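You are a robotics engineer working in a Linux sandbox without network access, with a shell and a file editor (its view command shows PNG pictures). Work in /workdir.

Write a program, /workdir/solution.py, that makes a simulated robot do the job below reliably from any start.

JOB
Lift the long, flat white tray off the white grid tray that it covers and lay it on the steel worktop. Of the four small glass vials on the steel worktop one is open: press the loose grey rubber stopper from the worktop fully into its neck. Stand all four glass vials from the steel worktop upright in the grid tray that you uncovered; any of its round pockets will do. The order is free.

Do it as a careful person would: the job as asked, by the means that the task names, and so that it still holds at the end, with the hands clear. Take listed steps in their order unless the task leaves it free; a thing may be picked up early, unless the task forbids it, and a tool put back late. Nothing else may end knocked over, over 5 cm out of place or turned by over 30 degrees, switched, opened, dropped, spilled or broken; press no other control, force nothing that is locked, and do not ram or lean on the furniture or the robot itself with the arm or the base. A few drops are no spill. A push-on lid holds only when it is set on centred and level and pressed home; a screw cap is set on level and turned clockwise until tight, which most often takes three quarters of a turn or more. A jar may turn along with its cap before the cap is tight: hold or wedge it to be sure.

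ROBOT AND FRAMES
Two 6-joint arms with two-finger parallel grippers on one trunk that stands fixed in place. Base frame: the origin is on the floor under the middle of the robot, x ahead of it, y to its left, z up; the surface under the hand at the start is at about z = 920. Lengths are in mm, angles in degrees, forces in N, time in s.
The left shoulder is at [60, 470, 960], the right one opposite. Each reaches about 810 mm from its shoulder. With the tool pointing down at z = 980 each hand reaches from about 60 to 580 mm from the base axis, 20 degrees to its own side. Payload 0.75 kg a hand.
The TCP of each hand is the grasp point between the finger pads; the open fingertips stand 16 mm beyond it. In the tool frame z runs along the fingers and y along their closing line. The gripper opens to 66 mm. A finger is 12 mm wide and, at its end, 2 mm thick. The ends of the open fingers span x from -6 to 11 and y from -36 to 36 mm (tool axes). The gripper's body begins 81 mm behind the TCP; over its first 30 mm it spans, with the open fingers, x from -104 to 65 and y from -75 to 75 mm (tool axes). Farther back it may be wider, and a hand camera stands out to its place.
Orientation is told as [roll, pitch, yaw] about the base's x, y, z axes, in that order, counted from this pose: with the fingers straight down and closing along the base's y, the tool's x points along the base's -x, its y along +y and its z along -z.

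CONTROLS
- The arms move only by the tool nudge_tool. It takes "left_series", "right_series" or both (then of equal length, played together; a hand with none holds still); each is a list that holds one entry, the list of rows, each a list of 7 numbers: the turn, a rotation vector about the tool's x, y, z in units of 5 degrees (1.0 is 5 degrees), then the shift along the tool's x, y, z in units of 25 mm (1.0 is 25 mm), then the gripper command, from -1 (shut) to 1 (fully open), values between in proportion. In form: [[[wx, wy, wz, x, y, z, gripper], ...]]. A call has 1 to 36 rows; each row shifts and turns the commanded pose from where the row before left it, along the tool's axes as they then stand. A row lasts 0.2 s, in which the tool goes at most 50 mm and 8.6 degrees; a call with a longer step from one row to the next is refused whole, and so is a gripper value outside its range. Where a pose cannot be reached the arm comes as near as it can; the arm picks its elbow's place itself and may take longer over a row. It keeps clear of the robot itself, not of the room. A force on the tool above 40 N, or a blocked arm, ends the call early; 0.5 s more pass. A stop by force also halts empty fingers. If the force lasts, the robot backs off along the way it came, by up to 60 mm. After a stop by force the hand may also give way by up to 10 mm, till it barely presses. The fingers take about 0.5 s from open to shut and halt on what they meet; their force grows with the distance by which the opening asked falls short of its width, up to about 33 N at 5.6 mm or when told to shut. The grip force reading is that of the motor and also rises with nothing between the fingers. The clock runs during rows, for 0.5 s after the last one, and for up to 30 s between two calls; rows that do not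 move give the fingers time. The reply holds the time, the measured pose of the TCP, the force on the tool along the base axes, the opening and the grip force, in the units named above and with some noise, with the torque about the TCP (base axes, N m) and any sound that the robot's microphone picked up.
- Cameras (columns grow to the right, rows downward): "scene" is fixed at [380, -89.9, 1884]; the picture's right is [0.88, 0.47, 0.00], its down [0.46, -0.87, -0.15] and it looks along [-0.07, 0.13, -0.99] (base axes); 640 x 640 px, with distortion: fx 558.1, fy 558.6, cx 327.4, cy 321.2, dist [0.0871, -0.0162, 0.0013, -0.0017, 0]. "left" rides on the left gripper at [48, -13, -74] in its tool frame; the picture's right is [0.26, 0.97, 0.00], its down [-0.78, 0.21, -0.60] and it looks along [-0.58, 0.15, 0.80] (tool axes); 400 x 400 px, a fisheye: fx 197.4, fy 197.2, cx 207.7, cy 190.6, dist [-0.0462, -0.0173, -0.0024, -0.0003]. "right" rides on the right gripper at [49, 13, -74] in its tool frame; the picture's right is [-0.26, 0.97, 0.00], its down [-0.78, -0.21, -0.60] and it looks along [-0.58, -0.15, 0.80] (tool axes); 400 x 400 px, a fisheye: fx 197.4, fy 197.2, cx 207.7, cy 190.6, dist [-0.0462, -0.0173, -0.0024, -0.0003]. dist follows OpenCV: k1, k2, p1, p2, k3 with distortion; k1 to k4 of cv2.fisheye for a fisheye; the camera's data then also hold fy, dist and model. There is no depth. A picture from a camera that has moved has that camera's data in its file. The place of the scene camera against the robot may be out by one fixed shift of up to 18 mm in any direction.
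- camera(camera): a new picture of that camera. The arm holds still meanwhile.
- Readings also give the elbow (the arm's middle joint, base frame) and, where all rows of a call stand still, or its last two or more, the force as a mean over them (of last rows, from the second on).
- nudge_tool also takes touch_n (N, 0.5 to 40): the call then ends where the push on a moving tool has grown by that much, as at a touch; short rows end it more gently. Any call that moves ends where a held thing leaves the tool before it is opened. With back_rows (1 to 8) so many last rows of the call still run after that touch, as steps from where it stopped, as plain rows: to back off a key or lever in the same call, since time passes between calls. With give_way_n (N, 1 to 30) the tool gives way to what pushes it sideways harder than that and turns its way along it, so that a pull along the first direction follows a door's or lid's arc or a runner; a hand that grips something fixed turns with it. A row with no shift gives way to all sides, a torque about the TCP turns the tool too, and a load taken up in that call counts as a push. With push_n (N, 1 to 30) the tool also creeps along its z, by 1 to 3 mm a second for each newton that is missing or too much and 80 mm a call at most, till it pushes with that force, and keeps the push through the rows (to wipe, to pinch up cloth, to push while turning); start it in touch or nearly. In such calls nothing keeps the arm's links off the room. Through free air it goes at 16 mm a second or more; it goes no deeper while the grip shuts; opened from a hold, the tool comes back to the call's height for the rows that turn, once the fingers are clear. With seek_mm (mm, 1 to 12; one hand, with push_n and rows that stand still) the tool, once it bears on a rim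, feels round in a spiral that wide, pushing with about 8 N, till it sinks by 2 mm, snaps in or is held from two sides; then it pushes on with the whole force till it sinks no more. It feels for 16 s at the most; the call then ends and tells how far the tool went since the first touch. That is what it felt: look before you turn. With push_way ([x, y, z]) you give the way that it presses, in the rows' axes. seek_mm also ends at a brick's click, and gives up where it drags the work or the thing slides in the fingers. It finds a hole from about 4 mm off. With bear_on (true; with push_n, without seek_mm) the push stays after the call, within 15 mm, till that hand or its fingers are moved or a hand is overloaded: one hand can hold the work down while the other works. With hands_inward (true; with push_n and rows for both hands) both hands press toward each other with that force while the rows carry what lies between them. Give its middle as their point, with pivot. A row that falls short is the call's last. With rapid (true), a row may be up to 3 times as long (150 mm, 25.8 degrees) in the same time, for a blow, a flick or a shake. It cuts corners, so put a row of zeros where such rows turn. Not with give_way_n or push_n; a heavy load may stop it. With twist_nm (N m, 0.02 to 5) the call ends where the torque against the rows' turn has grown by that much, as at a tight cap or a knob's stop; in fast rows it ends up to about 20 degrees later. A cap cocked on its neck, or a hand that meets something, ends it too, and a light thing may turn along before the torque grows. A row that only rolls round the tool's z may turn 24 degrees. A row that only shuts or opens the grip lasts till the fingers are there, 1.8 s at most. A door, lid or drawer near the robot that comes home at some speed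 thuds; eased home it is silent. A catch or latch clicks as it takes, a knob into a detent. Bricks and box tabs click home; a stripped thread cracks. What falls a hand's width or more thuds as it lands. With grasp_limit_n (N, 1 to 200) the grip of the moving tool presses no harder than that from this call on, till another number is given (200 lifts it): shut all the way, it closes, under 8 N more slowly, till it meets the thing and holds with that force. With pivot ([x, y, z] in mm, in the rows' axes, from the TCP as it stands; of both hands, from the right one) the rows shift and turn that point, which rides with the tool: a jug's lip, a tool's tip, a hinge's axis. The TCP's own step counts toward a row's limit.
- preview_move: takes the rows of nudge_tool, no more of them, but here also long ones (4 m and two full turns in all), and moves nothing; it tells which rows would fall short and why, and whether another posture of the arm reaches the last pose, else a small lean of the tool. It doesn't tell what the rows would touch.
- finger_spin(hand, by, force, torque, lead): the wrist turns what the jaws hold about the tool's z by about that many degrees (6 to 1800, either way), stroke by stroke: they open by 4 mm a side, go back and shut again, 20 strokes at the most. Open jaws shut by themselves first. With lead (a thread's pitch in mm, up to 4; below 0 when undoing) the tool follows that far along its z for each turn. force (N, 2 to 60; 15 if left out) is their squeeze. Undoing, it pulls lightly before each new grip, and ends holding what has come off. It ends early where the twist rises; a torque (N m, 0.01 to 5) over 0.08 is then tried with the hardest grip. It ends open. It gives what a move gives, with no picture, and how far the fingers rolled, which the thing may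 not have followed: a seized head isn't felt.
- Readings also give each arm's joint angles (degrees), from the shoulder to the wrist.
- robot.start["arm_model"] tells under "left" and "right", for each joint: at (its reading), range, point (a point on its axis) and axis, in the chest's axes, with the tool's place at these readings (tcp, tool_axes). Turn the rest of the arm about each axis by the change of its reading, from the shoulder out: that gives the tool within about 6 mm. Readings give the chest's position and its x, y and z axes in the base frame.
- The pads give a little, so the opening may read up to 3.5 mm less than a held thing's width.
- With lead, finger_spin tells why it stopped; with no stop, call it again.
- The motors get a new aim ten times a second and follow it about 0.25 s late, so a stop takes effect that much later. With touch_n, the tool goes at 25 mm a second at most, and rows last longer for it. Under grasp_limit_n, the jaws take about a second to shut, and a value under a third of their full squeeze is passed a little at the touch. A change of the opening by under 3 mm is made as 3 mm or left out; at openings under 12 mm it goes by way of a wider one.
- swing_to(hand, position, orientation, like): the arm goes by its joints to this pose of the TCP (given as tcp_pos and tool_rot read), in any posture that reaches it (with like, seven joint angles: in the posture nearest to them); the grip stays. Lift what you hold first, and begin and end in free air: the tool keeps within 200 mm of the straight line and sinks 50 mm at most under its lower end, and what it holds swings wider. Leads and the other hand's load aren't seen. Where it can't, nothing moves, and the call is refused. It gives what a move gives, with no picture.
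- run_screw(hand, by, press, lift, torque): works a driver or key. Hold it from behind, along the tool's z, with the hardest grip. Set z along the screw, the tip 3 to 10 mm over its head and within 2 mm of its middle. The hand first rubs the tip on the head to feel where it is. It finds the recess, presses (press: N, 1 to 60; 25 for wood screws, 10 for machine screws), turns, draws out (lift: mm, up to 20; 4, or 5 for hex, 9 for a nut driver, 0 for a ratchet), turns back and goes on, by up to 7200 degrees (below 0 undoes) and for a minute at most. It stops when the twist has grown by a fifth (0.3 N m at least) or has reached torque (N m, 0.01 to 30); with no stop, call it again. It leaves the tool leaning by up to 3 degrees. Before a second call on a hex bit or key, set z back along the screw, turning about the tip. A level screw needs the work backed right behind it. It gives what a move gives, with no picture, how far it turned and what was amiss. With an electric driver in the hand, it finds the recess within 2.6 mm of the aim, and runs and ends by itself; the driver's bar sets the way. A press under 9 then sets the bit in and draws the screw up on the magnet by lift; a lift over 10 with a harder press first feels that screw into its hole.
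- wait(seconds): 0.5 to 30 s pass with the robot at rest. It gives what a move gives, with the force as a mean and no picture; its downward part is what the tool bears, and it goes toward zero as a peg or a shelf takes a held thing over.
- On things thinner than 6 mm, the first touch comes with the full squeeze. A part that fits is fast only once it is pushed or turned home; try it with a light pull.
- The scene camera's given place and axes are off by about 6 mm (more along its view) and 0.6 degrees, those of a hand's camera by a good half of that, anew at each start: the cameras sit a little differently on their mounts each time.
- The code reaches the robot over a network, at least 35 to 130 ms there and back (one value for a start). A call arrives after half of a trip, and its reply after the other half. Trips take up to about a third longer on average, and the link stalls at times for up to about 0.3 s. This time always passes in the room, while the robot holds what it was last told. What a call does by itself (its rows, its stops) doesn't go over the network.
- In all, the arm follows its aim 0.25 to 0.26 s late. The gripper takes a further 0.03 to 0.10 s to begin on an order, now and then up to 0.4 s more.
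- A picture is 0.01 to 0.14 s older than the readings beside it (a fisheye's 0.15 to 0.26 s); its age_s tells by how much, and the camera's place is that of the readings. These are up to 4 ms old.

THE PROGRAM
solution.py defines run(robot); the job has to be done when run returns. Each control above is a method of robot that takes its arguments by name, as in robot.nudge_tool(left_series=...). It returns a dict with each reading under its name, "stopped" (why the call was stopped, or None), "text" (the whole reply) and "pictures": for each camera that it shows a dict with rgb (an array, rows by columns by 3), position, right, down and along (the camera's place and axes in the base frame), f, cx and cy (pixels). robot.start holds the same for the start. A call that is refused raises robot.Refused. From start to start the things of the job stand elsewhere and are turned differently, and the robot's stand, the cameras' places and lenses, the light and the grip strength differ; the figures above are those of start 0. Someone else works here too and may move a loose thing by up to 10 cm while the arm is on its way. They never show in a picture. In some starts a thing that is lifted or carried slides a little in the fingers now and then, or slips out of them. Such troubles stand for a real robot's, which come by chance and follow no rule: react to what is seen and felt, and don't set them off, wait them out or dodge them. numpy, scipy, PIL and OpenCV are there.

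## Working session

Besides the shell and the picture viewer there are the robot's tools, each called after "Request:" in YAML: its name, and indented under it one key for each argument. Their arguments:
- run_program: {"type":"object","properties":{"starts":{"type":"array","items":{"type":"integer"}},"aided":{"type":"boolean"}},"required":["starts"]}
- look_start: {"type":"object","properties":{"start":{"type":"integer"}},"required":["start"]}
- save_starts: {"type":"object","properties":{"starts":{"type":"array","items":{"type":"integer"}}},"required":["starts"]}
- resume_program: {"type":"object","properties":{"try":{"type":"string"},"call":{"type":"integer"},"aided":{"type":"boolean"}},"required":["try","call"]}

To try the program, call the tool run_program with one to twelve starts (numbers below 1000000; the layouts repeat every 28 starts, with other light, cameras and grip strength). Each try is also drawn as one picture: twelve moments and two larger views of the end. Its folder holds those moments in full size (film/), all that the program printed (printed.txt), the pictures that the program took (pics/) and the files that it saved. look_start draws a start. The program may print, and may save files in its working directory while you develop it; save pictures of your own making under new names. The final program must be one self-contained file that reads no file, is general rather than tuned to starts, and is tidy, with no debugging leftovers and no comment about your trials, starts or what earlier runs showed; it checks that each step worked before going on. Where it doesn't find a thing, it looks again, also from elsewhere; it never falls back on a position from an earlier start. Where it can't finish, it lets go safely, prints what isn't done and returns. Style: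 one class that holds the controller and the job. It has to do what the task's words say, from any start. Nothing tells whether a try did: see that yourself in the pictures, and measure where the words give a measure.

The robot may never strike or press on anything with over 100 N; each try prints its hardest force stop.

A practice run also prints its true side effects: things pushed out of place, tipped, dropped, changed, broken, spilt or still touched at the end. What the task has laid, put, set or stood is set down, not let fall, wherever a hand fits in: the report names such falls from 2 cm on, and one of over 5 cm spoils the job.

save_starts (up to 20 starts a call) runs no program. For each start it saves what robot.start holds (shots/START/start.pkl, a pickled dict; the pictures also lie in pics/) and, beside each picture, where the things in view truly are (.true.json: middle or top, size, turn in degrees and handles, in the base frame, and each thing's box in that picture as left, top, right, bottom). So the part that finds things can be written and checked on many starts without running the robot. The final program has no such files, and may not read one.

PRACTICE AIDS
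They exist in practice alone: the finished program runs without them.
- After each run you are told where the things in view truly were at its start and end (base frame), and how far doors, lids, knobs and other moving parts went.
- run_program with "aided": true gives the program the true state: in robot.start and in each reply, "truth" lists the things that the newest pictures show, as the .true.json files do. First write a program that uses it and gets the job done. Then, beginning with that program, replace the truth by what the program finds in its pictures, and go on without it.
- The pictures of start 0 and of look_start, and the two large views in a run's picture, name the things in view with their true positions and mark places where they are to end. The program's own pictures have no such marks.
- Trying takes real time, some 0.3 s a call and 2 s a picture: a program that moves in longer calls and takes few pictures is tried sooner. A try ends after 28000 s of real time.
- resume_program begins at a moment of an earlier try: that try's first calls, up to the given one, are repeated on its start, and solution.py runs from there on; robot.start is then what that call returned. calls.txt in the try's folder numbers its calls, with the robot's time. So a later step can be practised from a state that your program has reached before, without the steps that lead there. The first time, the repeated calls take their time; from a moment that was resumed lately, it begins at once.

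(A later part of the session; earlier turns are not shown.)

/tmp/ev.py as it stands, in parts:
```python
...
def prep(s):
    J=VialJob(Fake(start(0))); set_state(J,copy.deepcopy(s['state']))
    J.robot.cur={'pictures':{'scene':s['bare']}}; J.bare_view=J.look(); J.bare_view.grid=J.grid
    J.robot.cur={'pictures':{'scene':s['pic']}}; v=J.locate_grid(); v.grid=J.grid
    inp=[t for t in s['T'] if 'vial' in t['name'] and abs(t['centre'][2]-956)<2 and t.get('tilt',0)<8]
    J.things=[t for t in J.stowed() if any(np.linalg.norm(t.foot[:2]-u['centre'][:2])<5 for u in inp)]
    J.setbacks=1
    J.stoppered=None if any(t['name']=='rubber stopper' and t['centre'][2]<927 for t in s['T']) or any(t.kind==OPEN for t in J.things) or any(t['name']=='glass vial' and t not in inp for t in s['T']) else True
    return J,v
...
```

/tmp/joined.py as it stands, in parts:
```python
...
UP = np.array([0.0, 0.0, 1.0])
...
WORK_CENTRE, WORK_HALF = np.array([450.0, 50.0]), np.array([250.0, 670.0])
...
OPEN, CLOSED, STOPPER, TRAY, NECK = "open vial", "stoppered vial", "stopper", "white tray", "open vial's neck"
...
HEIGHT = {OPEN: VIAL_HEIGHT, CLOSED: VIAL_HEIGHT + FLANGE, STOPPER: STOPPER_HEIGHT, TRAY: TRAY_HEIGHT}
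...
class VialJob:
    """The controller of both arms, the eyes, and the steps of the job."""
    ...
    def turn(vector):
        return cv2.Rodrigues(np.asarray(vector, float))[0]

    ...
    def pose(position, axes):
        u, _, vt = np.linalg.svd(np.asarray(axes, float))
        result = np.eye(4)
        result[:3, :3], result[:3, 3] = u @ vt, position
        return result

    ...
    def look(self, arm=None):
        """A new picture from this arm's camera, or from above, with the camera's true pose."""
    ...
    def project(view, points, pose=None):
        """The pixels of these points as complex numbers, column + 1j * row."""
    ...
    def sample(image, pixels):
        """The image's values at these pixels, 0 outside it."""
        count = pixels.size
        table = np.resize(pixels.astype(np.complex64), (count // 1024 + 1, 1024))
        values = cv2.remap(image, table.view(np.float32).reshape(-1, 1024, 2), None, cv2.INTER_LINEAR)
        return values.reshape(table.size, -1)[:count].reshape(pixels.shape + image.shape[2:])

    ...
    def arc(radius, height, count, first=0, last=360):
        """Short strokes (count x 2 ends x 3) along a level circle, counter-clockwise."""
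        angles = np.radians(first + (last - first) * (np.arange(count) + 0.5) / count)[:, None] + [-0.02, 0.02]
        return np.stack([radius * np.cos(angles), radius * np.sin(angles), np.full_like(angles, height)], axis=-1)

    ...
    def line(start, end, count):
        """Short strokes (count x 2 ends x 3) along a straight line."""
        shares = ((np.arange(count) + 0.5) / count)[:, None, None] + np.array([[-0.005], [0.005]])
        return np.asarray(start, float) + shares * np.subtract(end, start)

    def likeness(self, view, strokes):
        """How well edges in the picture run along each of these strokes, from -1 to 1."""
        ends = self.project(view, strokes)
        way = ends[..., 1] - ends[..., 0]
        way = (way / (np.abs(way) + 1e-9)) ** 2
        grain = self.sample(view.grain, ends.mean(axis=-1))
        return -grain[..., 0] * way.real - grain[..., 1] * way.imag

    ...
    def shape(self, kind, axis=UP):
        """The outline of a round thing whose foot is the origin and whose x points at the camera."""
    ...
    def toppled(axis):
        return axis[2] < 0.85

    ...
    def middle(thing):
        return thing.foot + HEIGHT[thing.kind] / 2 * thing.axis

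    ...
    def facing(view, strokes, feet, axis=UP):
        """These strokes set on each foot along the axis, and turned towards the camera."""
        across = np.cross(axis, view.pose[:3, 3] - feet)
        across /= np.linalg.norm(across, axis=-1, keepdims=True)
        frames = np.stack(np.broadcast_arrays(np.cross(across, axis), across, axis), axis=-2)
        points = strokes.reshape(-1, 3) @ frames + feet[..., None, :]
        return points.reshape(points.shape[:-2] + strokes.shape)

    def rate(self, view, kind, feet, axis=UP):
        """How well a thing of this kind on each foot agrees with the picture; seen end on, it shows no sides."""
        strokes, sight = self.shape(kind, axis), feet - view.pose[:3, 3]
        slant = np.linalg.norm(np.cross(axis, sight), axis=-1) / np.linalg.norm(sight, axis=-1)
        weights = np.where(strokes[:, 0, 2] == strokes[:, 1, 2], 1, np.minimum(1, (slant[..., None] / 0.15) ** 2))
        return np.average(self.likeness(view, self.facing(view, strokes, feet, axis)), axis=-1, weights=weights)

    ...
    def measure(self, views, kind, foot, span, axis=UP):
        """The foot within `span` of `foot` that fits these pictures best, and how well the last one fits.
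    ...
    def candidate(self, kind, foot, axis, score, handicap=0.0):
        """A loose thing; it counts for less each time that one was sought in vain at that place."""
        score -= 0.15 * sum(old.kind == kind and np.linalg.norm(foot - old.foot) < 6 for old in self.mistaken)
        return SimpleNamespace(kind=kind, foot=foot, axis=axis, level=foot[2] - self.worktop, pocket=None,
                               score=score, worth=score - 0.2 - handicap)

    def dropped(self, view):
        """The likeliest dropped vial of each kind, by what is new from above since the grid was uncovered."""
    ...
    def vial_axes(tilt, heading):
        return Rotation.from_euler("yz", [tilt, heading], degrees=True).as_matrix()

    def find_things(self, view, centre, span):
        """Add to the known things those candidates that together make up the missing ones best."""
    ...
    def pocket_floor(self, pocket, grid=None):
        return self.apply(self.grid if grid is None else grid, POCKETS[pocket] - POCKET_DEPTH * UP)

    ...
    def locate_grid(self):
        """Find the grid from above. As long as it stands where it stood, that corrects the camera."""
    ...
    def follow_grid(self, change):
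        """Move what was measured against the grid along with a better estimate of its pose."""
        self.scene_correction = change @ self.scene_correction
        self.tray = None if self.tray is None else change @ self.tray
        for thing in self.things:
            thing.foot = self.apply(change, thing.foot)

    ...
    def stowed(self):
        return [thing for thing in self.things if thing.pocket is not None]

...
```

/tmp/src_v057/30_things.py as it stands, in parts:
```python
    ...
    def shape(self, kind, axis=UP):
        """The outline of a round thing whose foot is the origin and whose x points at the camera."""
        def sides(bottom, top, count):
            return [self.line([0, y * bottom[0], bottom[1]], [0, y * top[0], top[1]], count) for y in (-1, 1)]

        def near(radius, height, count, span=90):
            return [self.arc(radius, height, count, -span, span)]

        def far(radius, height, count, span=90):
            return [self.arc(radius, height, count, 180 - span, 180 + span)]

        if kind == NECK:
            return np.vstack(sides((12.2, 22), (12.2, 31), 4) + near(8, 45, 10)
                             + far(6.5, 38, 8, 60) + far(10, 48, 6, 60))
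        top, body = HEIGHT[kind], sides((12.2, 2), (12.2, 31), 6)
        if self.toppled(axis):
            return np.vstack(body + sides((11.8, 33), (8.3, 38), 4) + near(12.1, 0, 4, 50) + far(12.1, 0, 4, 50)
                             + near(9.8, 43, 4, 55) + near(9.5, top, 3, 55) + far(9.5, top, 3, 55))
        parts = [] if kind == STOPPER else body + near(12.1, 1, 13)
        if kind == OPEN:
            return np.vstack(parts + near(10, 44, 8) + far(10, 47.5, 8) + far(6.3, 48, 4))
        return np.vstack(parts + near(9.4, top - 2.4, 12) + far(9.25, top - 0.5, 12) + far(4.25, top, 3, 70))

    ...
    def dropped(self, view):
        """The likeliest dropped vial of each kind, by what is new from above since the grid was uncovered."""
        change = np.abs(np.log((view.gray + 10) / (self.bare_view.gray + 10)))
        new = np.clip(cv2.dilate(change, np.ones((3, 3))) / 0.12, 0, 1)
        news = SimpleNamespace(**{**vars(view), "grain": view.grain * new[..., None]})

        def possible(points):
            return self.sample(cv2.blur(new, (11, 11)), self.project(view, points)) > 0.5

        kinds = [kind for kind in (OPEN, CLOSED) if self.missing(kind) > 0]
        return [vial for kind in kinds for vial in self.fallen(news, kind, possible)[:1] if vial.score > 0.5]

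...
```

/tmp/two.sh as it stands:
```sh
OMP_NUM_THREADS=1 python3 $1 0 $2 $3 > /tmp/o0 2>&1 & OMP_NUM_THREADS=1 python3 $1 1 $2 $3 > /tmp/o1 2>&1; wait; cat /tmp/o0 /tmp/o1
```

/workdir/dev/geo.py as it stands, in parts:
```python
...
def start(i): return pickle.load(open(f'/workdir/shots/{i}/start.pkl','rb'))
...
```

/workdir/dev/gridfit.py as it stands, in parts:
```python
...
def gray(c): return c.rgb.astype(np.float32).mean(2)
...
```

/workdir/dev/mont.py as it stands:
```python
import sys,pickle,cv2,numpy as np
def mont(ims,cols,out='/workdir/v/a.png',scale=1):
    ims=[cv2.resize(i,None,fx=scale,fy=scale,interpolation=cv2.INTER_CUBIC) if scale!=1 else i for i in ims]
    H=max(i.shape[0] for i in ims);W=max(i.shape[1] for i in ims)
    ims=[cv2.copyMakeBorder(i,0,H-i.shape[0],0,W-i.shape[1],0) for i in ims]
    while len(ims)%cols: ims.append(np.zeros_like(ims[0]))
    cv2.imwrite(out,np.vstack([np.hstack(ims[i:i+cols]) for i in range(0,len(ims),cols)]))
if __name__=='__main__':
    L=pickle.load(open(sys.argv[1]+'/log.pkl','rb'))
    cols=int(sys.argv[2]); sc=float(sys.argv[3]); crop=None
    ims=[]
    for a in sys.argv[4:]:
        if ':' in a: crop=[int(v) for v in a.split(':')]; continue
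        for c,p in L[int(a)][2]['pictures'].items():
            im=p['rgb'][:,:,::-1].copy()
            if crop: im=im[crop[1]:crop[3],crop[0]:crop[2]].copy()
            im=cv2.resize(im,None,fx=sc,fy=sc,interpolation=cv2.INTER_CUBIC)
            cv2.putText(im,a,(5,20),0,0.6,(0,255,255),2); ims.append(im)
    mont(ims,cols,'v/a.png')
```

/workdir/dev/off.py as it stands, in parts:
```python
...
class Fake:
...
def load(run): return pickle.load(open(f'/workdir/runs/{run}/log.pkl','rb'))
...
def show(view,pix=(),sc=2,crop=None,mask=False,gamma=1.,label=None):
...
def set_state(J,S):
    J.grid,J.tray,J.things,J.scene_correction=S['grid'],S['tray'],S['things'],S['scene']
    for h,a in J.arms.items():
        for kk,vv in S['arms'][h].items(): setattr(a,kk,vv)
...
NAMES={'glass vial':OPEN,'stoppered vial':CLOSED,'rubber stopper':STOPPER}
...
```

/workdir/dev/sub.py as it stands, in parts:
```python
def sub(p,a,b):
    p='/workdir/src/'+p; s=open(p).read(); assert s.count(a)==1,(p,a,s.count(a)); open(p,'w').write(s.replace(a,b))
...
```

```bash
cd /workdir; sed -i 's/^    J.setbacks=1$/    J.setbacks=1\n    for t in J.things: t.axis=UP; t.level=0/' /tmp/ev.py; time sh /tmp/two.sh /tmp/ev.py | cut -c1-260
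```

```text
0 | 040_start64 | 147 | wrong stoppered vial [530.0, 350.0, 944.0] 0 as stoppered vial [ 536.8   348.    945.38] L0 1.0 0.86
6 | 047_start502 | 192 | wrong stoppered vial [360.0, -200.0, 944.0] 0 as stoppered vial [ 351.   -203.2   945.59] L0 1.0 0.83
8 | 047_start504 | 193 | missed glass vial [357.0, -32.0, 956.0] 0 | wrong stoppered vial [430.0, -31.0, 956.0] 0 as stoppered vial [423.98 -27.13 957.69] L12 1.0 0.68
10 | 047_start505 | 302 | missed stoppered vial [466.0, 132.0, 956.0] 0 | missed stoppered vial [503.0, -32.0, 956.0] 0
14 | 047_start509 | 198 | wrong stoppered vial [530.0, 250.0, 944.0] 0 as stoppered vial [ 537.4   246.2   945.43] L0 1.0 0.87
18 | 047_start511 | 291 | missed stoppered vial [430.0, -32.0, 956.0] 0 | missed stoppered vial [502.0, -31.0, 956.0] 0
22 | 050_start0 | 277 | missed glass vial [447.0, -251.0, 931.0] 95 | false open vial [ 439.4  -231.8   944.01] L0 1.0 0.55
24 | 050_start0 | 354 | missed glass vial [441.0, -36.0, 960.0] 56
30 | 050_start20 | 518 | missed glass vial [427.0, -252.0, 931.0] 95
32 | 050_start20 | 599 | missed glass vial [427.0, -252.0, 931.0] 95
34 | 050_start20 | 660 | missed glass vial [427.0, -252.0, 931.0] 95
36 | 050_start20 | 751 | missed glass vial [427.0, -252.0, 931.0] 95
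56 | 051_start12 | 164 | missed glass vial [529.0, -251.0, 931.0] 95
62 | 051_start23 | 126 | wrong stoppered vial [520.0, -100.0, 944.0] 0 as stoppered vial [ 511.8  -101.2   944.89] L0 1.0 0.69 | wrong stoppered vial [360.0, -200.0, 944.0] 0 as stoppered vial [ 351.4  -200.4   944.89] L0 1.0 0.79
64 | 051_start23 | 264 | wrong glass vial [355.0, 63.0, 959.0] 63 as open vial [ 352.88   50.27  955.39] L12 1.0 0.54 | wrong stoppered vial [520.0, -100.0, 944.0] 0 as stoppered vial [ 512.   -101.2   944.89] L0 1.0 0.69 | wrong stoppered vial [360.0, -200.0,
66 | 051_start23 | 495 | wrong stoppered vial [358.0, 20.0, 956.0] 0 as stoppered vial [ 351.13   18.17  956.89] L12 1.0 0.76 | wrong stoppered vial [360.0, -200.0, 944.0] 0 as stoppered vial [ 351.4  -200.4   944.89] L0 1.0 0.79
78 | 052_start20 | 429 | wrong glass vial [467.0, -190.0, 931.0] 95 as open vial [ 468.   -181.6   943.76] L0 1.0 0.57
82 | 052_start5 | 169 | wrong stoppered vial [530.0, 250.0, 944.0] 0 as stoppered vial [ 537.8   245.6   945.75] L0 1.0 0.84
84 | 052_start5 | 278 | wrong stoppered vial [530.0, 250.0, 944.0] 0 as stoppered vial [ 537.8   245.6   945.75] L0 1.0 0.84
86 | 052_start5 | 452 | wrong stoppered vial [530.0, 250.0, 944.0] 0 as stoppered vial [ 538.    245.8   945.75] L0 1.0 0.79
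88 | 052_start7 | 177 | wrong stoppered vial [360.0, -250.0, 944.0] 0 as stoppered vial [ 351.2  -250.    945.38] L0 1.0 0.88
90 | 053_start2 | 172 | wrong stoppered vial [530.0, 250.0, 944.0] 0 as stoppered vial [ 525.2   255.2   944.87] L0 1.0 0.80
98 | 062_start1078 | 213 | missed glass vial [509.0, -129.0, 931.0] 94 | false open vial [ 503.4  -116.    944.22] L0 1.0 0.50
100 | 062_start1078 | 310 | missed glass vial [509.0, -129.0, 931.0] 94 | false open vial [ 503.4  -115.8   944.22] L0 1.0 0.50
106 | 062_start512 | 406 | wrong glass vial [430.0, 231.0, 956.0] 0 as open vial [ 437.52  231.32  956.41] L12 1.0 0.66
112 | 062_start518 | 128 | missed glass vial [577.0, -252.0, 931.0] 94
114 | 062_start518 | 190 | missed glass vial [577.0, -252.0, 931.0] 94 | wrong stoppered vial [510.0, -166.0, 931.0] 93 as open vial [ 511.41 -165.72  930.82] L12 -0.1 0.77
116 | 062_start518 | 281 | missed glass vial [577.0, -252.0, 931.0] 94
118 | 062_start518 | 373 | missed glass vial [577.0, -252.0, 931.0] 94
120 | 062_start523 | 187 | wrong glass vial [480.0, -359.0, 931.0] 95 as open vial [ 485.61 -354.69  931.08] L12 -0.1 0.67
122 | 062_start523 | 492 | missed glass vial [406.0, -82.0, 956.0] 0
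124 | 062_start527 | 158 | wrong glass vial [445.0, -241.0, 931.0] 95 as open vial [ 437.52 -242.39  930.29] L12 -0.1 0.60 | wrong stoppered vial [520.0, -100.0, 944.0] 0 as stoppered vial [ 512.6  -104.    944.79] L0 1.0 0.70 | wrong stoppered vial [360.0, -2
126 | 062_start527 | 285 | wrong stoppered vial [520.0, -100.0, 944.0] 0 as stoppered vial [ 512.4  -104.2   944.79] L0 1.0 0.68 | wrong stoppered vial [360.0, -193.0, 944.0] 0 as stoppered vial [ 351.6  -194.6   944.79] L0 1.0 0.75
128 | 062_start527 | 504 | missed glass vial [358.0, 20.0, 956.0] 0 | missed stoppered vial [503.0, 180.0, 956.0] 0 | wrong stoppered vial [429.0, 18.0, 956.0] 0 as open vial [ 422.81   14.49  955.29] L12 1.0 0.76 | missed stoppered vial [502.0, 18.0, 956.0] 0
bad 34 scores [ 0.53  0.55  0.6   0.62  0.7 ]
5 | 047_start501 | 187 | wrong glass vial [357.0, -32.0, 956.0] 0 as open vial [362.6  -36.5  955.84] L12 1.0 0.67 | wrong stoppered vial [530.0, 250.0, 944.0] 0 as stoppered vial [ 537.8   244.6   945.34] L0 1.0 0.79 | wrong stoppered vial [430.0, -30.0, 956.
11 | 047_start506 | 201 | missed glass vial [357.0, -32.0, 956.0] 0 | wrong stoppered vial [430.0, -31.0, 956.0] 0 as stoppered vial [423.82 -26.7  957.2 ] L12 1.0 0.76
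13 | 047_start508 | 191 | wrong stoppered vial [530.0, 250.0, 944.0] 0 as stoppered vial [ 535.4   243.8   945.41] L0 1.0 0.85
17 | 047_start511 | 150 | wrong stoppered vial [360.0, -250.0, 944.0] 0 as stoppered vial [ 352.4  -250.    945.11] L0 1.0 0.72
25 | 050_start12 | 138 | missed glass vial [354.0, -51.0, 972.0] 0
31 | 050_start20 | 563 | missed glass vial [427.0, -252.0, 931.0] 95
33 | 050_start20 | 633 | missed glass vial [427.0, -252.0, 931.0] 95
35 | 050_start20 | 704 | missed glass vial [427.0, -252.0, 931.0] 95
39 | 050_start3 | 213 | missed glass vial [431.0, -251.0, 931.0] 95
59 | 051_start16 | 399 | missed glass vial [356.0, -32.0, 956.0] 0 | missed stoppered vial [430.0, -32.0, 956.0] 0 | missed stoppered vial [502.0, -32.0, 956.0] 0
63 | 051_start23 | 167 | wrong glass vial [427.0, -259.0, 931.0] 95 as open vial [ 417.47 -259.92  930.39] L12 -0.1 0.68 | wrong stoppered vial [520.0, -100.0, 944.0] 0 as stoppered vial [ 512.   -101.2   944.89] L0 1.0 0.68 | wrong stoppered vial [360.0, -200
65 | 051_start23 | 346 | wrong stoppered vial [520.0, -100.0, 944.0] 0 as stoppered vial [ 511.8  -101.2   944.89] L0 1.0 0.69 | wrong stoppered vial [360.0, -200.0, 944.0] 0 as stoppered vial [ 351.6  -200.4   944.89] L0 1.0 0.79
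67 | 051_start7 | 199 | wrong stoppered vial [360.0, -250.0, 944.0] 0 as stoppered vial [ 352.6  -249.6   945.58] L0 1.0 0.88
81 | 052_start5 | 129 | missed glass vial [360.0, -84.0, 931.0] 95 | wrong stoppered vial [530.0, 250.0, 944.0] 0 as stoppered vial [ 537.8   245.6   945.75] L0 1.0 0.82
83 | 052_start5 | 238 | wrong stoppered vial [530.0, 250.0, 944.0] 0 as stoppered vial [ 537.8   245.6   945.75] L0 1.0 0.83
85 | 052_start5 | 342 | missed glass vial [351.0, -21.0, 959.0] 72 | wrong stoppered vial [530.0, 250.0, 944.0] 0 as stoppered vial [ 537.8   245.6   945.75] L0 1.0 0.83 | false open vial [361.89 -36.99 960.25] L24 0.7 0.52
87 | 052_start5 | 592 | missed stoppered vial [429.0, 131.0, 956.0] 0
91 | 053_start2 | 394 | missed glass vial [357.0, -31.0, 956.0] 0 | wrong stoppered vial [466.0, 130.0, 956.0] 0 as stoppered vial [ 460.34  135.9   956.87] L12 1.0 0.75 | missed stoppered vial [431.0, -30.0, 956.0] 0 | missed stoppered vial [503.0, -32.0, 956
95 | 054_start23 | 200 | missed glass vial [357.0, 18.0, 956.0] 0 | wrong stoppered vial [360.0, -200.0, 944.0] 0 as stoppered vial [ 352.2 -200.6  944.8] L0 1.0 0.79
97 | 062_start1078 | 162 | wrong glass vial [509.0, -129.0, 931.0] 94 as open vial [ 507.4  -122.    944.22] L0 1.0 0.50
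99 | 062_start1078 | 260 | missed glass vial [509.0, -129.0, 931.0] 94 | false open vial [ 503.4  -116.    944.22] L0 1.0 0.49
101 | 062_start1078 | 354 | missed glass vial [509.0, -129.0, 931.0] 94 | false open vial [457.76 -30.92 956.22] L12 1.0 0.70
103 | 062_start512 | 165 | wrong glass vial [430.0, -206.0, 931.0] 95 as open vial [ 434.   -195.4   944.41] L0 1.0 0.54
105 | 062_start512 | 283 | wrong glass vial [533.0, 510.0, 931.0] 95 as open vial [ 541.27  508.33  931.41] L12 -0.1 0.71
113 | 062_start518 | 153 | missed glass vial [577.0, -252.0, 931.0] 94
115 | 062_start518 | 231 | missed glass vial [577.0, -252.0, 931.0] 94
117 | 062_start518 | 329 | missed glass vial [577.0, -252.0, 931.0] 94
123 | 062_start527 | 117 | wrong stoppered vial [520.0, -100.0, 944.0] 0 as stoppered vial [ 512.4  -104.2   944.79] L0 1.0 0.70 | wrong stoppered vial [360.0, -200.0, 944.0] 0 as stoppered vial [ 351.6  -201.6   944.79] L0 1.0 0.80
125 | 062_start527 | 246 | wrong stoppered vial [520.0, -100.0, 944.0] 0 as stoppered vial [ 512.6  -104.2   944.79] L0 1.0 0.70 | wrong stoppered vial [360.0, -193.0, 944.0] 0 as stoppered vial [ 351.6  -194.6   944.79] L0 1.0 0.75
127 | 062_start527 | 364 | wrong glass vial [358.0, 20.0, 956.0] 0 as open vial [ 352.01   16.33  955.29] L12 1.0 0.69 | wrong stoppered vial [520.0, -100.0, 944.0] 0 as stoppered vial [ 512.4  -104.2   944.79] L0 1.0 0.70 | wrong stoppered vial [360.0, -193.0
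bad 30 scores [ 0.5   0.56  0.58  0.6   0.68]
real	9m18.865s
user	16m51.475s
sys	1m11.989s
```

```bash
cd /workdir; cat > /tmp/ev.py <<'E'
exec(open('/workdir/dev/off.py').read())
import copy,io,contextlib
S,H=pickle.load(open('/tmp/fall.pkl','rb'))
J0=start(0)
def prep(s):
    J=VialJob(Fake(J0)); set_state(J,copy.deepcopy(s['state'])); J.things=[]
    J.robot.cur={'pictures':{'scene':s['pic']}}
    with contextlib.redirect_stdout(io.StringIO()): J.locate_grid()
    g=[t for t in s['T'] if t['name']=='side grid tray'][0]
    G=J.pose(np.array(g['centre'])+14*UP,J.turn(np.radians(g['yaw']+90)*UP)); J.follow_grid(G@np.linalg.inv(J.grid)); J.grid=G
    v=J.look(); v.grid=G
    J.robot.cur={'pictures':{'scene':s['bare']}}; J.bare_view=J.look(); J.bare_view.grid=G
    for t in s['T']:
        if 'vial' in t['name'] and abs(t['centre'][2]-956)<2 and t.get('tilt',0)<8:
            u=J.candidate(NAMES[t['name']],np.array(t['centre'])-24*UP,UP,1); u.pocket=int(np.linalg.norm(J.pocket_floor(np.arange(30))-u.foot,axis=1).argmin()); J.things.append(u)
    J.setbacks=1
    J.stoppered=None
    if not any(t['name']=='rubber stopper' and t['centre'][2]<927 for t in s['T']) and any(t.kind==OPEN for t in J.things):
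        J.stoppered=[t for t in J.things if t.kind==OPEN][0]; J.stoppered.kind=CLOSED
    return J,v
def judge(s,J,v):
    J.find_things(v,WORK_CENTRE,WORK_HALF); found=[t for t in J.things if t.pocket is None]; bad=[]; sc=[]
    for t in s['T']:
        if 'vial' not in t['name'] or any(np.linalg.norm(u.foot[:2]-t['centre'][:2])<5 for u in J.stowed()): continue
        m=[u for u in found if np.linalg.norm((J.middle(u)-t['centre'])[:2])<20 and u.kind!=STOPPER]
        ly=t.get('tilt',0)>30
        if not m: bad.append(f"missed {t['name'][:5]} {np.int32(t['centre'])} {t.get('tilt')}")
        else:
            u=m[0]; found=[w for w in found if w is not u]
            if u.kind!=NAMES[t['name']] or J.toppled(u.axis)!=ly or np.linalg.norm((J.middle(u)-t['centre'])[:2])>8: bad.append(f"wrong {t['name'][:5]} {np.int32(t['centre'])} {t.get('tilt')} as {u.kind[:4]} {np.int32(J.middle(u))} {u.axis[2]:.1f} {u.score:.2f}")
            elif ly: sc.append(u.score)
    bad+=[f'false {u.kind[:4]} {np.int32(J.middle(u))} {u.axis[2]:.1f} {u.score:.2f}' for u in found if u.kind!=STOPPER]
    return bad,sc
if __name__=='__main__':
    part=int(sys.argv[1]); n=0; SC=[]
    for k,s in enumerate(S):
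        if k%2!=part: continue
        J,v=prep(s)
        bad,sc=judge(s,J,v); SC+=sc
        if bad: n+=1; print(k,s['run'][4:],*bad,sep=' | ')
    print('bad',n,'scores',np.percentile(SC,[0,10,25,50,90]))
E
cat > /tmp/t5.py <<'E'
__name__='x'; exec(open('/tmp/ev.py').read())
D=[]; seen=set()
for k,s in enumerate(S):
    for t in s['odd']:
        key=(s['run'],tuple(np.round(np.array(t['centre'])/6)))
        if t['centre'][2]>935 or key in seen: continue
        seen.add(key)
        J,v=prep(s); kind=NAMES[t['name']]; c=np.array(t['centre']); best=(-1,)
        for h in range(0,360,4):
            ax=J.vial_axes(93,h)[:,2]; f,sc=J.measure([v],kind,c-24*ax,3,ax)
            if sc>best[0]: best=(sc,f,ax)
        D.append((k,kind,c,*best))
pickle.dump(D,open('/tmp/lying.pkl','wb'))
ims=[]
for k,kind,c,sc,f,ax in D:
    J,v=prep(S[k]); p=J.project(v,c)
    change = np.abs(np.log((v.gray + 10) / (J.bare_view.gray + 10))); new = np.clip(cv2.dilate(change, np.ones((3, 3))) / 0.12, 0, 1)
    news = SimpleNamespace(**{**vars(v), "grain": v.grain * new[..., None]})
    nb=J.sample(cv2.blur(new,(11,11)),np.array([p]))[0]
    ims.append(show(v,[J.project(v,J.facing(v,J.shape(kind,ax),f,ax).mean(axis=1))] if 0 else [],sc=3,crop=(p.real-25,p.imag-25,p.real+25,p.imag+25),label=f'{k} {sc:.2f} {J.rate(news,kind,f,ax):.2f} {nb:.1f}'))
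mont(ims,12)
E
python3 /tmp/t5.py
```

```text
(no output)
```

View /workdir/v/a.png

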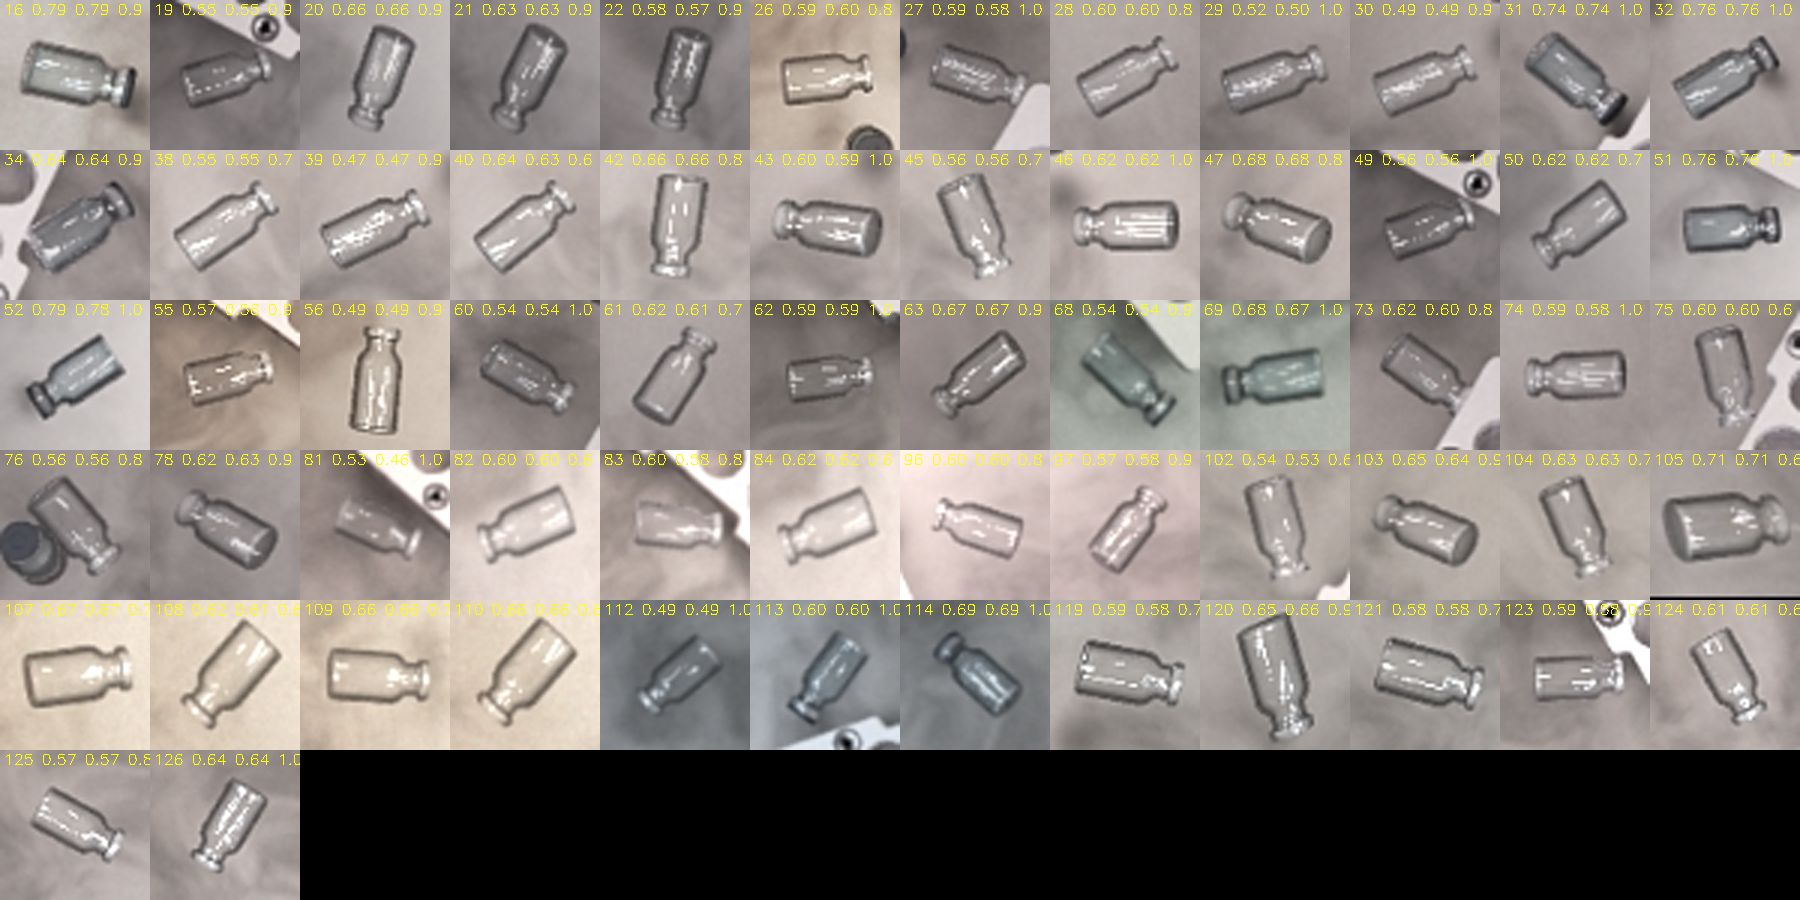

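```bash
cd /workdir; cat > /tmp/t6.py <<'E'
__name__='x'; exec(open('/tmp/ev.py').read())
D=pickle.load(open('/tmp/lying.pkl','rb')); V=[]
for k,kind,c,sc,f,ax in D:
    J,v=prep(S[k]); V.append((kind,v,f,ax,'scene'))
seen=set()
for h in H:
    if h['by']!='inspect' and (h['run'],h['i']//12) in seen: continue
    seen.add((h['run'],h['i']//12))
    J=VialJob(Fake(h['start'])); set_state(J,h['state']); J.reading=h['rd']; J.robot.rd=h['rd']; J.robot.cur={'pictures':{h['cam']:h['pic']}}
    v=J.look(J.arms[h['cam']])
    lo=[t for t in J.things if t.pocket is None and getattr(t,'level',0)>1 and t.axis[2]<0.1 and t.level<15]
    if not lo: continue
    t=min(lo,key=lambda t:np.linalg.norm((J.middle(t)-v.tool[:3,3])[:2]))
    T=[u for u in h['odd'] if u['centre'][2]<935 and np.linalg.norm((J.middle(t)-u['centre'])[:2])<14]
    if not T or np.linalg.norm((J.middle(t)-v.tool[:3,3])[:2])>90: continue
    kind=NAMES[T[0]['name']]; h0=np.degrees(np.arctan2(t.axis[1],t.axis[0])); best=(-1,)
    for hh in h0+np.arange(-8,9,2):
        ax=J.vial_axes(93,hh)[:,2]; f,sc=J.measure([v],kind,J.middle(t)-HEIGHT[t.kind]/2*ax,6,ax)
        if sc>best[0]: best=(sc,f,ax)
    v.arm=SimpleNamespace(mount=v.arm.mount); V.append((kind,v,best[1],best[2],h['by']))
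pickle.dump(V,open('/tmp/lyviews.pkl','wb'))
import collections; print(collections.Counter((k,b) for k,_,_,_,b in V))
E
python3 /tmp/t6.py; cat > /tmp/t7.py <<'E'
exec(open('/workdir/dev/off.py').read())
V=pickle.load(open('/tmp/lyviews.pkl','rb')); J=VialJob(Fake(start(0)))
ims=[]
for kind in (OPEN,CLOSED):
  for by in ('scene','inspect','remeasure'):
    acc=[];g=[]
    for k,v,f,ax,b in V:
        if k!=kind or b!=by: continue
        z,y=np.meshgrid(np.arange(-8,60,.2),np.arange(-18,18.01,.2)); P=np.stack([0*z,y,z],-1)
        px=J.project(v,J.facing(v,P,f,ax))
        e=J.sample(v.edges,px); acc.append(e); im=J.sample(v.gray,px); g.append(im/np.median(im))
    a=np.mean(acc,0); a=(a+a[::-1])/2; gg=np.mean(g,0)
    im=cv2.cvtColor(np.uint8(np.clip(a*300,0,255)),cv2.COLOR_GRAY2BGR); im=cv2.resize(im,None,fx=1.7,fy=1.7)
    for p in J.shape(kind,np.array([1,0,0.])).mean(axis=1): cv2.circle(im,(int((p[2]+8)*8.5),int((p[1]+18)*8.5)),2,(0,0,255),-1)
    ims.append(im); print(kind,by,len(acc),np.percentile([J.rate(v,k,f,ax) for k,v,f,ax,b in V if k==kind and b==by],[0,10,50,90]))
mont(ims,3)
E
python3 /tmp/t7.py
```

```text
Counter({('open vial', 'remeasure'): 78, ('open vial', 'scene'): 52, ('open vial', 'inspect'): 43, ('stoppered vial', 'scene'): 10, ('stoppered vial', 'remeasure'): 6, ('stoppered vial', 'inspect'): 6})
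open vial scene 52 [ 0.47  0.53  0.6   0.66]
open vial inspect 43 [ 0.46  0.55  0.62  0.73]
open vial remeasure 78 [ 0.4   0.56  0.66  0.74]
stoppered vial scene 10 [ 0.54  0.6   0.71  0.79]
stoppered vial inspect 6 [ 0.58  0.63  0.73  0.77]
stoppered vial remeasure 6 [ 0.48  0.56  0.71  0.76]
```

View /workdir/v/a.png

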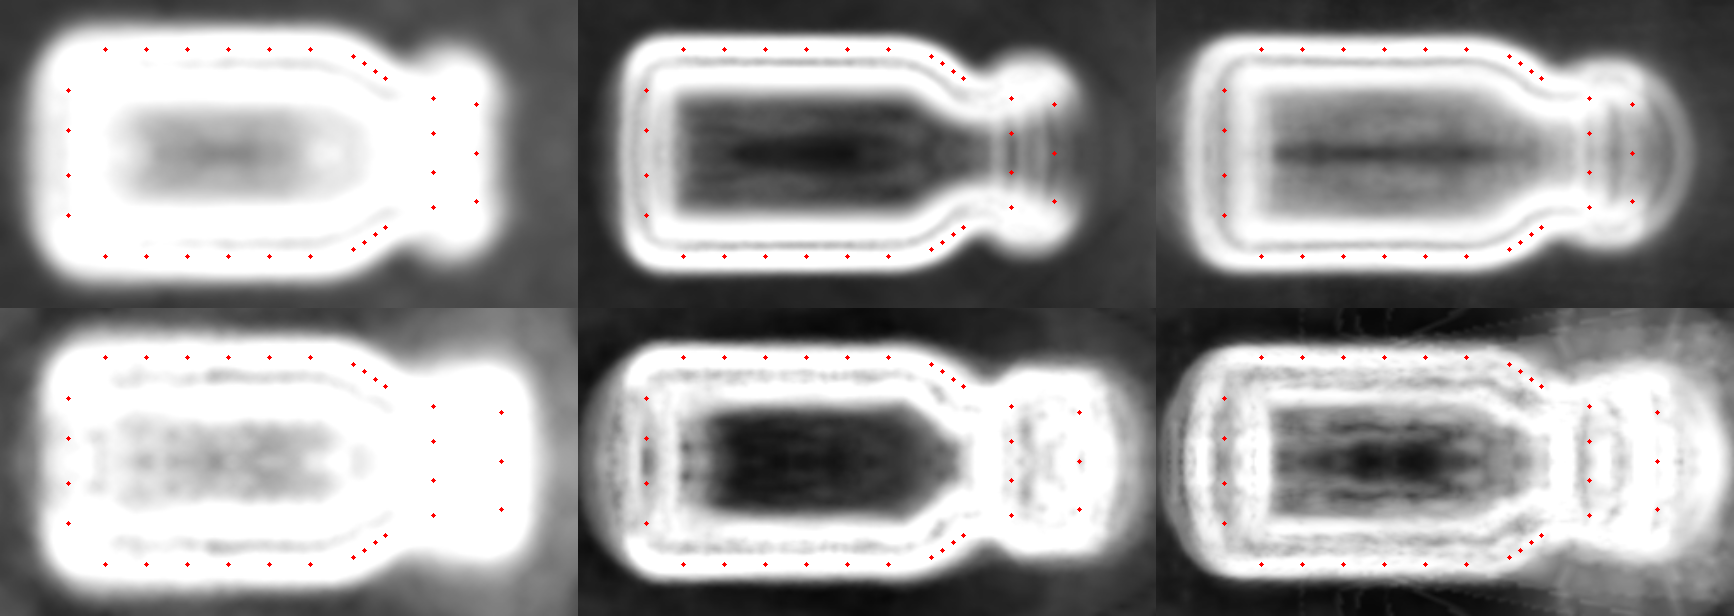

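```bash
cd /workdir; cat > /tmp/t8.py <<'E'
exec(open('/workdir/dev/off.py').read())
V=pickle.load(open('/tmp/lyviews.pkl','rb')); J=VialJob(Fake(start(0)))
def sides(b,t,c): return np.vstack([J.line([0,y*b[0],b[1]],[0,y*t[0],t[1]],c) for y in (-1,1)])
near=lambda r,h,c,s=90:J.arc(r,h,c,-s,s)
far=lambda r,h,c,s=90:J.arc(r,h,c,180-s,180+s)
def ev(st):
    return ' '.join('%5.2f'%np.mean([J.likeness(v,J.facing(v,st,f,ax)).mean() for k,v,f,ax,b in V if k==kind and b==by]) for kind in (OPEN,CLOSED) for by in ('scene','inspect','remeasure'))
for r in (12.2,12.6,13): print('body',r,ev(sides((r,2),(r,31),6)))
for d in (0,.5,1): print('shoulder',d,ev(sides((11.8+d,33),(8.3+d,38),4)))
for z in (-2,-1,0,2,3): print('base near',z,ev(near(12.1,z,4,50)),'| far',ev(far(12.1,z,4,50)))
for z in (40,41,42,43,44,45): print('lip near',z,ev(near(9.8,z,4,55)),'| far',ev(far(9.8,z,4,55)))
for z in (47,48,49,50,51,52): print('top near',z,ev(near(9.5,z,3,55)),'| far',ev(far(9.5,z,3,55)))
for r in (9.5,10,10.5,11): print('lip side',r,ev(sides((r,44),(r,47),2)))
for r in (7.5,8,8.5): print('neck side',r,ev(sides((r,39.5),(r,41),1)))
E
python3 /tmp/t8.py
```

```text
body 12.2  0.88  0.92  0.84  0.87  0.91  0.80
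body 12.6  0.89  0.91  0.82  0.87  0.86  0.77
body 13  0.87  0.86  0.75  0.85  0.77  0.70
shoulder 0  0.80  0.80  0.75  0.86  0.67  0.60
shoulder 0.5  0.81  0.78  0.73  0.84  0.63  0.57
shoulder 1  0.80  0.69  0.65  0.80  0.56  0.49
base near -2  0.49  0.36  0.24  0.45  0.07  0.33 | far  0.44  0.34  0.38  0.46  0.43  0.26
base near -1  0.56  0.50  0.49  0.54  0.29  0.56 | far  0.48  0.47  0.60  0.54  0.65  0.42
base near 0  0.50  0.51  0.56  0.48  0.48  0.64 | far  0.46  0.59  0.64  0.46  0.68  0.64
base near 2 -0.06 -0.16 -0.00  0.00  0.01 -0.12 | far  0.08  0.15  0.12  0.12  0.29  0.37
base near 3 -0.21 -0.16 -0.04 -0.17 -0.13 -0.20 | far -0.06  0.05  0.10 -0.03  0.22  0.15
lip near 40 -0.50 -0.23 -0.17 -0.24 -0.08  0.06 | far -0.45 -0.34 -0.22 -0.16  0.01 -0.10
lip near 41 -0.41 -0.15 -0.08 -0.19 -0.08  0.16 | far -0.35 -0.23 -0.20  0.00  0.12  0.03
lip near 42 -0.20 -0.11  0.03  0.06  0.23  0.24 | far -0.26 -0.12 -0.13 -0.01  0.36  0.12
lip near 43  0.04  0.17  0.36  0.33  0.59  0.68 | far -0.14 -0.07 -0.03  0.03  0.37  0.24
lip near 44  0.03  0.04  0.33  0.28  0.46  0.74 | far -0.05  0.05  0.05  0.17  0.21  0.51
lip near 45 -0.09 -0.11  0.07  0.11  0.02  0.29 | far -0.00 -0.01  0.09  0.20  0.27  0.53
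top near 47  0.12  0.20  0.25  0.31  0.62  0.55 | far  0.08 -0.08  0.09  0.28  0.35  0.02
top near 48  0.34  0.38  0.44  0.47  0.69  0.79 | far  0.21  0.09  0.31  0.41  0.23  0.16
top near 49  0.37  0.23  0.28  0.57  0.60  0.72 | far  0.20  0.09  0.28  0.38  0.12  0.39
top near 50  0.29  0.09  0.13  0.74  0.86  0.63 | far  0.19  0.02  0.21  0.38  0.23  0.49
top near 51  0.16  0.06  0.05  0.82  0.86  0.71 | far  0.17  0.03  0.11  0.57  0.41  0.49
top near 52  0.06  0.05  0.03  0.78  0.67  0.45 | far  0.15  0.06  0.05  0.65  0.44  0.18
lip side 9.5  0.42  0.48  0.52  0.34  0.72  0.50
lip side 10  0.42  0.54  0.56  0.44  0.76  0.37
lip side 10.5  0.43  0.55  0.51  0.52  0.69  0.27
lip side 11  0.42  0.48  0.39  0.52  0.48  0.24
neck side 7.5  0.58  0.55  0.51  0.66  0.75  0.38
neck side 8  0.62  0.61  0.60  0.77  0.77  0.44
neck side 8.5  0.64  0.58  0.59  0.81  0.71  0.46
```

```bash
cd /workdir; cp -r src /tmp/src_v062; sh /tmp/two.sh /tmp/ev.py > /tmp/ev_before.txt 2>&1; cut -c1-200 /tmp/ev_before.txt
```

```text
22 | start0 | wrong glass [ 447 -251  931] 95 as open [ 443 -235  944] 1.0 0.55
24 | start0 | missed glass [441 -36 960] 56
30 | start20 | missed glass [ 427 -252  931] 95
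32 | start20 | missed glass [ 427 -252  931] 95
34 | start20 | missed glass [ 427 -252  931] 95
36 | start20 | missed glass [ 427 -252  931] 95
56 | start12 | missed glass [ 529 -251  931] 95
64 | start23 | wrong glass [ 355   63  959] 63 as open [ 357   51  956] 1.0 0.54
78 | start20 | wrong glass [ 467 -190  931] 95 as open [ 468 -183  944] 1.0 0.57
98 | start1078 | wrong glass [ 509 -129  931] 94 as open [ 505 -122  944] 1.0 0.51
100 | start1078 | wrong glass [ 509 -129  931] 94 as open [ 505 -122  944] 1.0 0.51
112 | start518 | missed glass [ 577 -252  931] 94
114 | start518 | missed glass [ 577 -252  931] 94 | wrong stopp [ 510 -166  931] 93 as open [ 509 -167  931] -0.1 0.77
116 | start518 | missed glass [ 577 -252  931] 94
118 | start518 | missed glass [ 577 -252  931] 94
bad 15 scores [ 0.53  0.55  0.6   0.62  0.68]
25 | start12 | missed glass [354 -51 972] 0
31 | start20 | missed glass [ 427 -252  931] 95
33 | start20 | missed glass [ 427 -252  931] 95
35 | start20 | missed glass [ 427 -252  931] 95
39 | start3 | missed glass [ 431 -251  931] 95
81 | start5 | missed glass [360 -84 931] 95
85 | start5 | wrong glass [351 -21 959] 72 as open [359 -35 960] 0.7 0.52
97 | start1078 | wrong glass [ 509 -129  931] 94 as open [ 505 -122  944] 1.0 0.50
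99 | start1078 | wrong glass [ 509 -129  931] 94 as open [ 505 -122  944] 1.0 0.51
101 | start1078 | missed glass [ 509 -129  931] 94 | false open [457 -30 956] 1.0 0.70
113 | start518 | missed glass [ 577 -252  931] 94
115 | start518 | missed glass [ 577 -252  931] 94
117 | start518 | missed glass [ 577 -252  931] 94
bad 13 scores [ 0.5   0.56  0.58  0.6   0.68]
```

```bash
cd /workdir; cat > /tmp/e.py <<'E'
exec(open('/workdir/dev/sub.py').read())
sub('30_things.py','''            return np.vstack(body + sides((11.8, 33), (8.3, 38), 4) + near(12.1, 0, 4, 50) + far(12.1, 0, 4, 50)
                             + near(9.8, 43, 4, 55) + near(9.5, top, 3, 55) + far(9.5, top, 3, 55))
''','''            neck = sides((12, 33), (8.5, 38), 4) + sides((8.2, 39.5), (8.2, 41), 1) + sides((10, 44), (10, 47), 2)
            return np.vstack(body + neck + near(12.1, -0.4, 3, 50) + far(12.1, -0.4, 3, 50) + near(9.5, top, 4, 55))
''')
sub('30_things.py','''        change = np.abs(np.log((view.gray + 10) / (self.bare_view.gray + 10)))
        new = np.clip(cv2.dilate(change, np.ones((3, 3))) / 0.12, 0, 1)
''','''        nearby, before = np.ones((3, 3)), self.bare_view.gray
        change = np.log((view.gray + 10) / (view.gray.clip(cv2.erode(before, nearby), cv2.dilate(before, nearby)) + 10))
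        new = np.clip(cv2.dilate(np.abs(change), nearby) / 0.09, 0, 1)
''')
E
python3 /tmp/e.py; python3 /tmp/t7.py; sh /tmp/two.sh /tmp/ev.py > /tmp/ev_after.txt 2>&1; cut -c1-200 /tmp/ev_after.txt
```

```text
open vial scene 52 [ 0.43  0.53  0.66  0.79]
open vial inspect 43 [ 0.54  0.64  0.72  0.8 ]
open vial remeasure 78 [ 0.37  0.54  0.71  0.81]
stoppered vial scene 10 [ 0.5   0.59  0.74  0.86]
stoppered vial inspect 6 [ 0.63  0.68  0.74  0.85]
stoppered vial remeasure 6 [ 0.49  0.49  0.64  0.8 ]
24 | start0 | missed glass [441 -36 960] 56
32 | start20 | missed glass [ 427 -252  931] 95
36 | start20 | missed stopp [ 434  172  931] 93
114 | start518 | missed glass [ 577 -252  931] 94 | wrong stopp [ 510 -166  931] 93 as open [ 509 -167  931] -0.1 0.81
bad 4 scores [ 0.5   0.58  0.63  0.72  0.83]
25 | start12 | missed glass [354 -51 972] 0
31 | start20 | missed glass [ 427 -252  931] 95
35 | start20 | missed glass [ 427 -252  931] 95
85 | start5 | missed glass [351 -21 959] 72
113 | start518 | missed glass [ 577 -252  931] 94
bad 5 scores [ 0.5   0.55  0.62  0.67  0.82]
```

```bash
cd /workdir; cat > /tmp/t9.py <<'E'
__name__='x'; exec(open('/tmp/ev.py').read())
part=int(sys.argv[1]); out=[]
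for k,s in enumerate(S):
    if k%2!=part: continue
    J,v=prep(s); got=[]; f0=J.fallen
    def fallen(view,kind,possible):
        r=f0(view,kind,possible); got.extend(r); return r
    J.fallen=fallen; J.dropped(v)
    out.append((k,got))
pickle.dump(out,open(f'/tmp/t9_{part}.pkl','wb'))
E
time sh /tmp/two.sh /tmp/t9.py; cat > /tmp/t10.py <<'E'
__name__='x'; exec(open('/tmp/ev.py').read())
R=sorted(pickle.load(open('/tmp/t9_0.pkl','rb'))+pickle.load(open('/tmp/t9_1.pkl','rb')),key=lambda r:r[0]); J=VialJob(Fake(J0))
F=[];U=[];Lk=[]
for k,got in R:
    T=[t for t in S[k]['T'] if 'vial' in t['name']]
    d=lambda u,t:np.linalg.norm((J.middle(u)-t['centre'])[:2])
    f=[u for u in got if all(d(u,t)>25 for t in T)]
    if f: u=max(f,key=lambda u:u.score); F.append((round(u.score,2),k,u.kind[:4],np.int32(J.middle(u)),round(u.axis[2],1)))
    for t in T:
        m=[u for u in got if d(u,t)<25]
        if m:
            u=max(m,key=lambda u:u.score)
            (Lk if t.get('tilt',0)>30 else U).append((round(u.score,2),k,t['name'][:5],t.get('tilt'),np.int32(t['centre']),u.kind[:4],round(u.axis[2],1),round(d(u,t))))
        elif t.get('tilt',0)>30: Lk.append((0,k,t['name'][:5],t.get('tilt'),np.int32(t['centre'])))
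print('false'); [print(*x) for x in sorted(F,key=lambda x:-x[0])[:10]]
print('upright as fallen'); [print(*x) for x in sorted(U,key=lambda x:-x[0])[:8]]
print('lying'); [print(*x) for x in sorted(Lk,key=lambda x:x[0])[:16]]
E
python3 /tmp/t10.py
```

```text
false
0.51 101 open [458 -30 956] 1.0
0.39 60 open [ 326 -149  931] -0.1
0.38 99 open [457 -32 956] 1.0
0.38 100 open [457 -32 956] 1.0
0.35 15 stop [396 -30 959] 0.3
0.35 31 open [454 -61 960] 0.7
0.35 67 stop [ 427    5  958] -0.1
0.35 72 stop [496 -28 958] -0.1
0.34 90 stop [ 287 -140  930] -0.1
0.33 36 open [390 -29 959] -0.1
upright as fallen
0.63 76 stopp 0 [ 520 -150  944] open -0.1 23
0.57 65 glass 0 [ 492  401  944] open -0.1 1
0.5 77 stopp 0 [ 404 -129  944] open -0.1 4
0.49 78 stopp 0 [ 404 -129  944] open -0.1 4
0.49 79 stopp 0 [ 404 -129  944] open -0.1 4
0.48 34 stopp 0 [ 488 -193  944] open -0.1 10
0.47 33 stopp 0 [ 488 -193  944] open -0.1 10
0.45 98 stopp 0 [ 591 -126  944] open -0.1 6
lying
0.42 85 glass 72 [351 -21 959] open 0.3 2
0.43 24 glass 56 [441 -36 960] open 0.7 3
0.5 37 glass 69 [352 -20 959] open 0.3 0
0.5 64 glass 63 [ 355   63  959] open 0.7 2
0.51 81 glass 95 [360 -84 931] open -0.1 3
0.54 67 stopp 50 [434 -21 960] stop 0.7 1
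0.55 19 glass 94 [369 -84 931] open -0.1 1
0.55 27 glass 94 [323 -90 931] open -0.1 1
0.55 49 glass 95 [363 -84 931] open -0.1 1
0.56 72 stopp 51 [524 -21 960] stop 0.7 2
0.57 60 glass 95 [ 311 -110  931] open -0.1 1
0.57 73 glass 95 [338 -87 931] open -0.1 1
0.57 113 glass 94 [ 577 -252  931] open -0.1 1
0.58 114 glass 94 [ 577 -252  931] open -0.1 2
0.58 116 glass 94 [ 577 -252  931] open -0.1 2
0.58 118 glass 94 [ 577 -252  931] open -0.1 1
real	1m45.062s
user	3m18.736s
sys	0m3.057s
```

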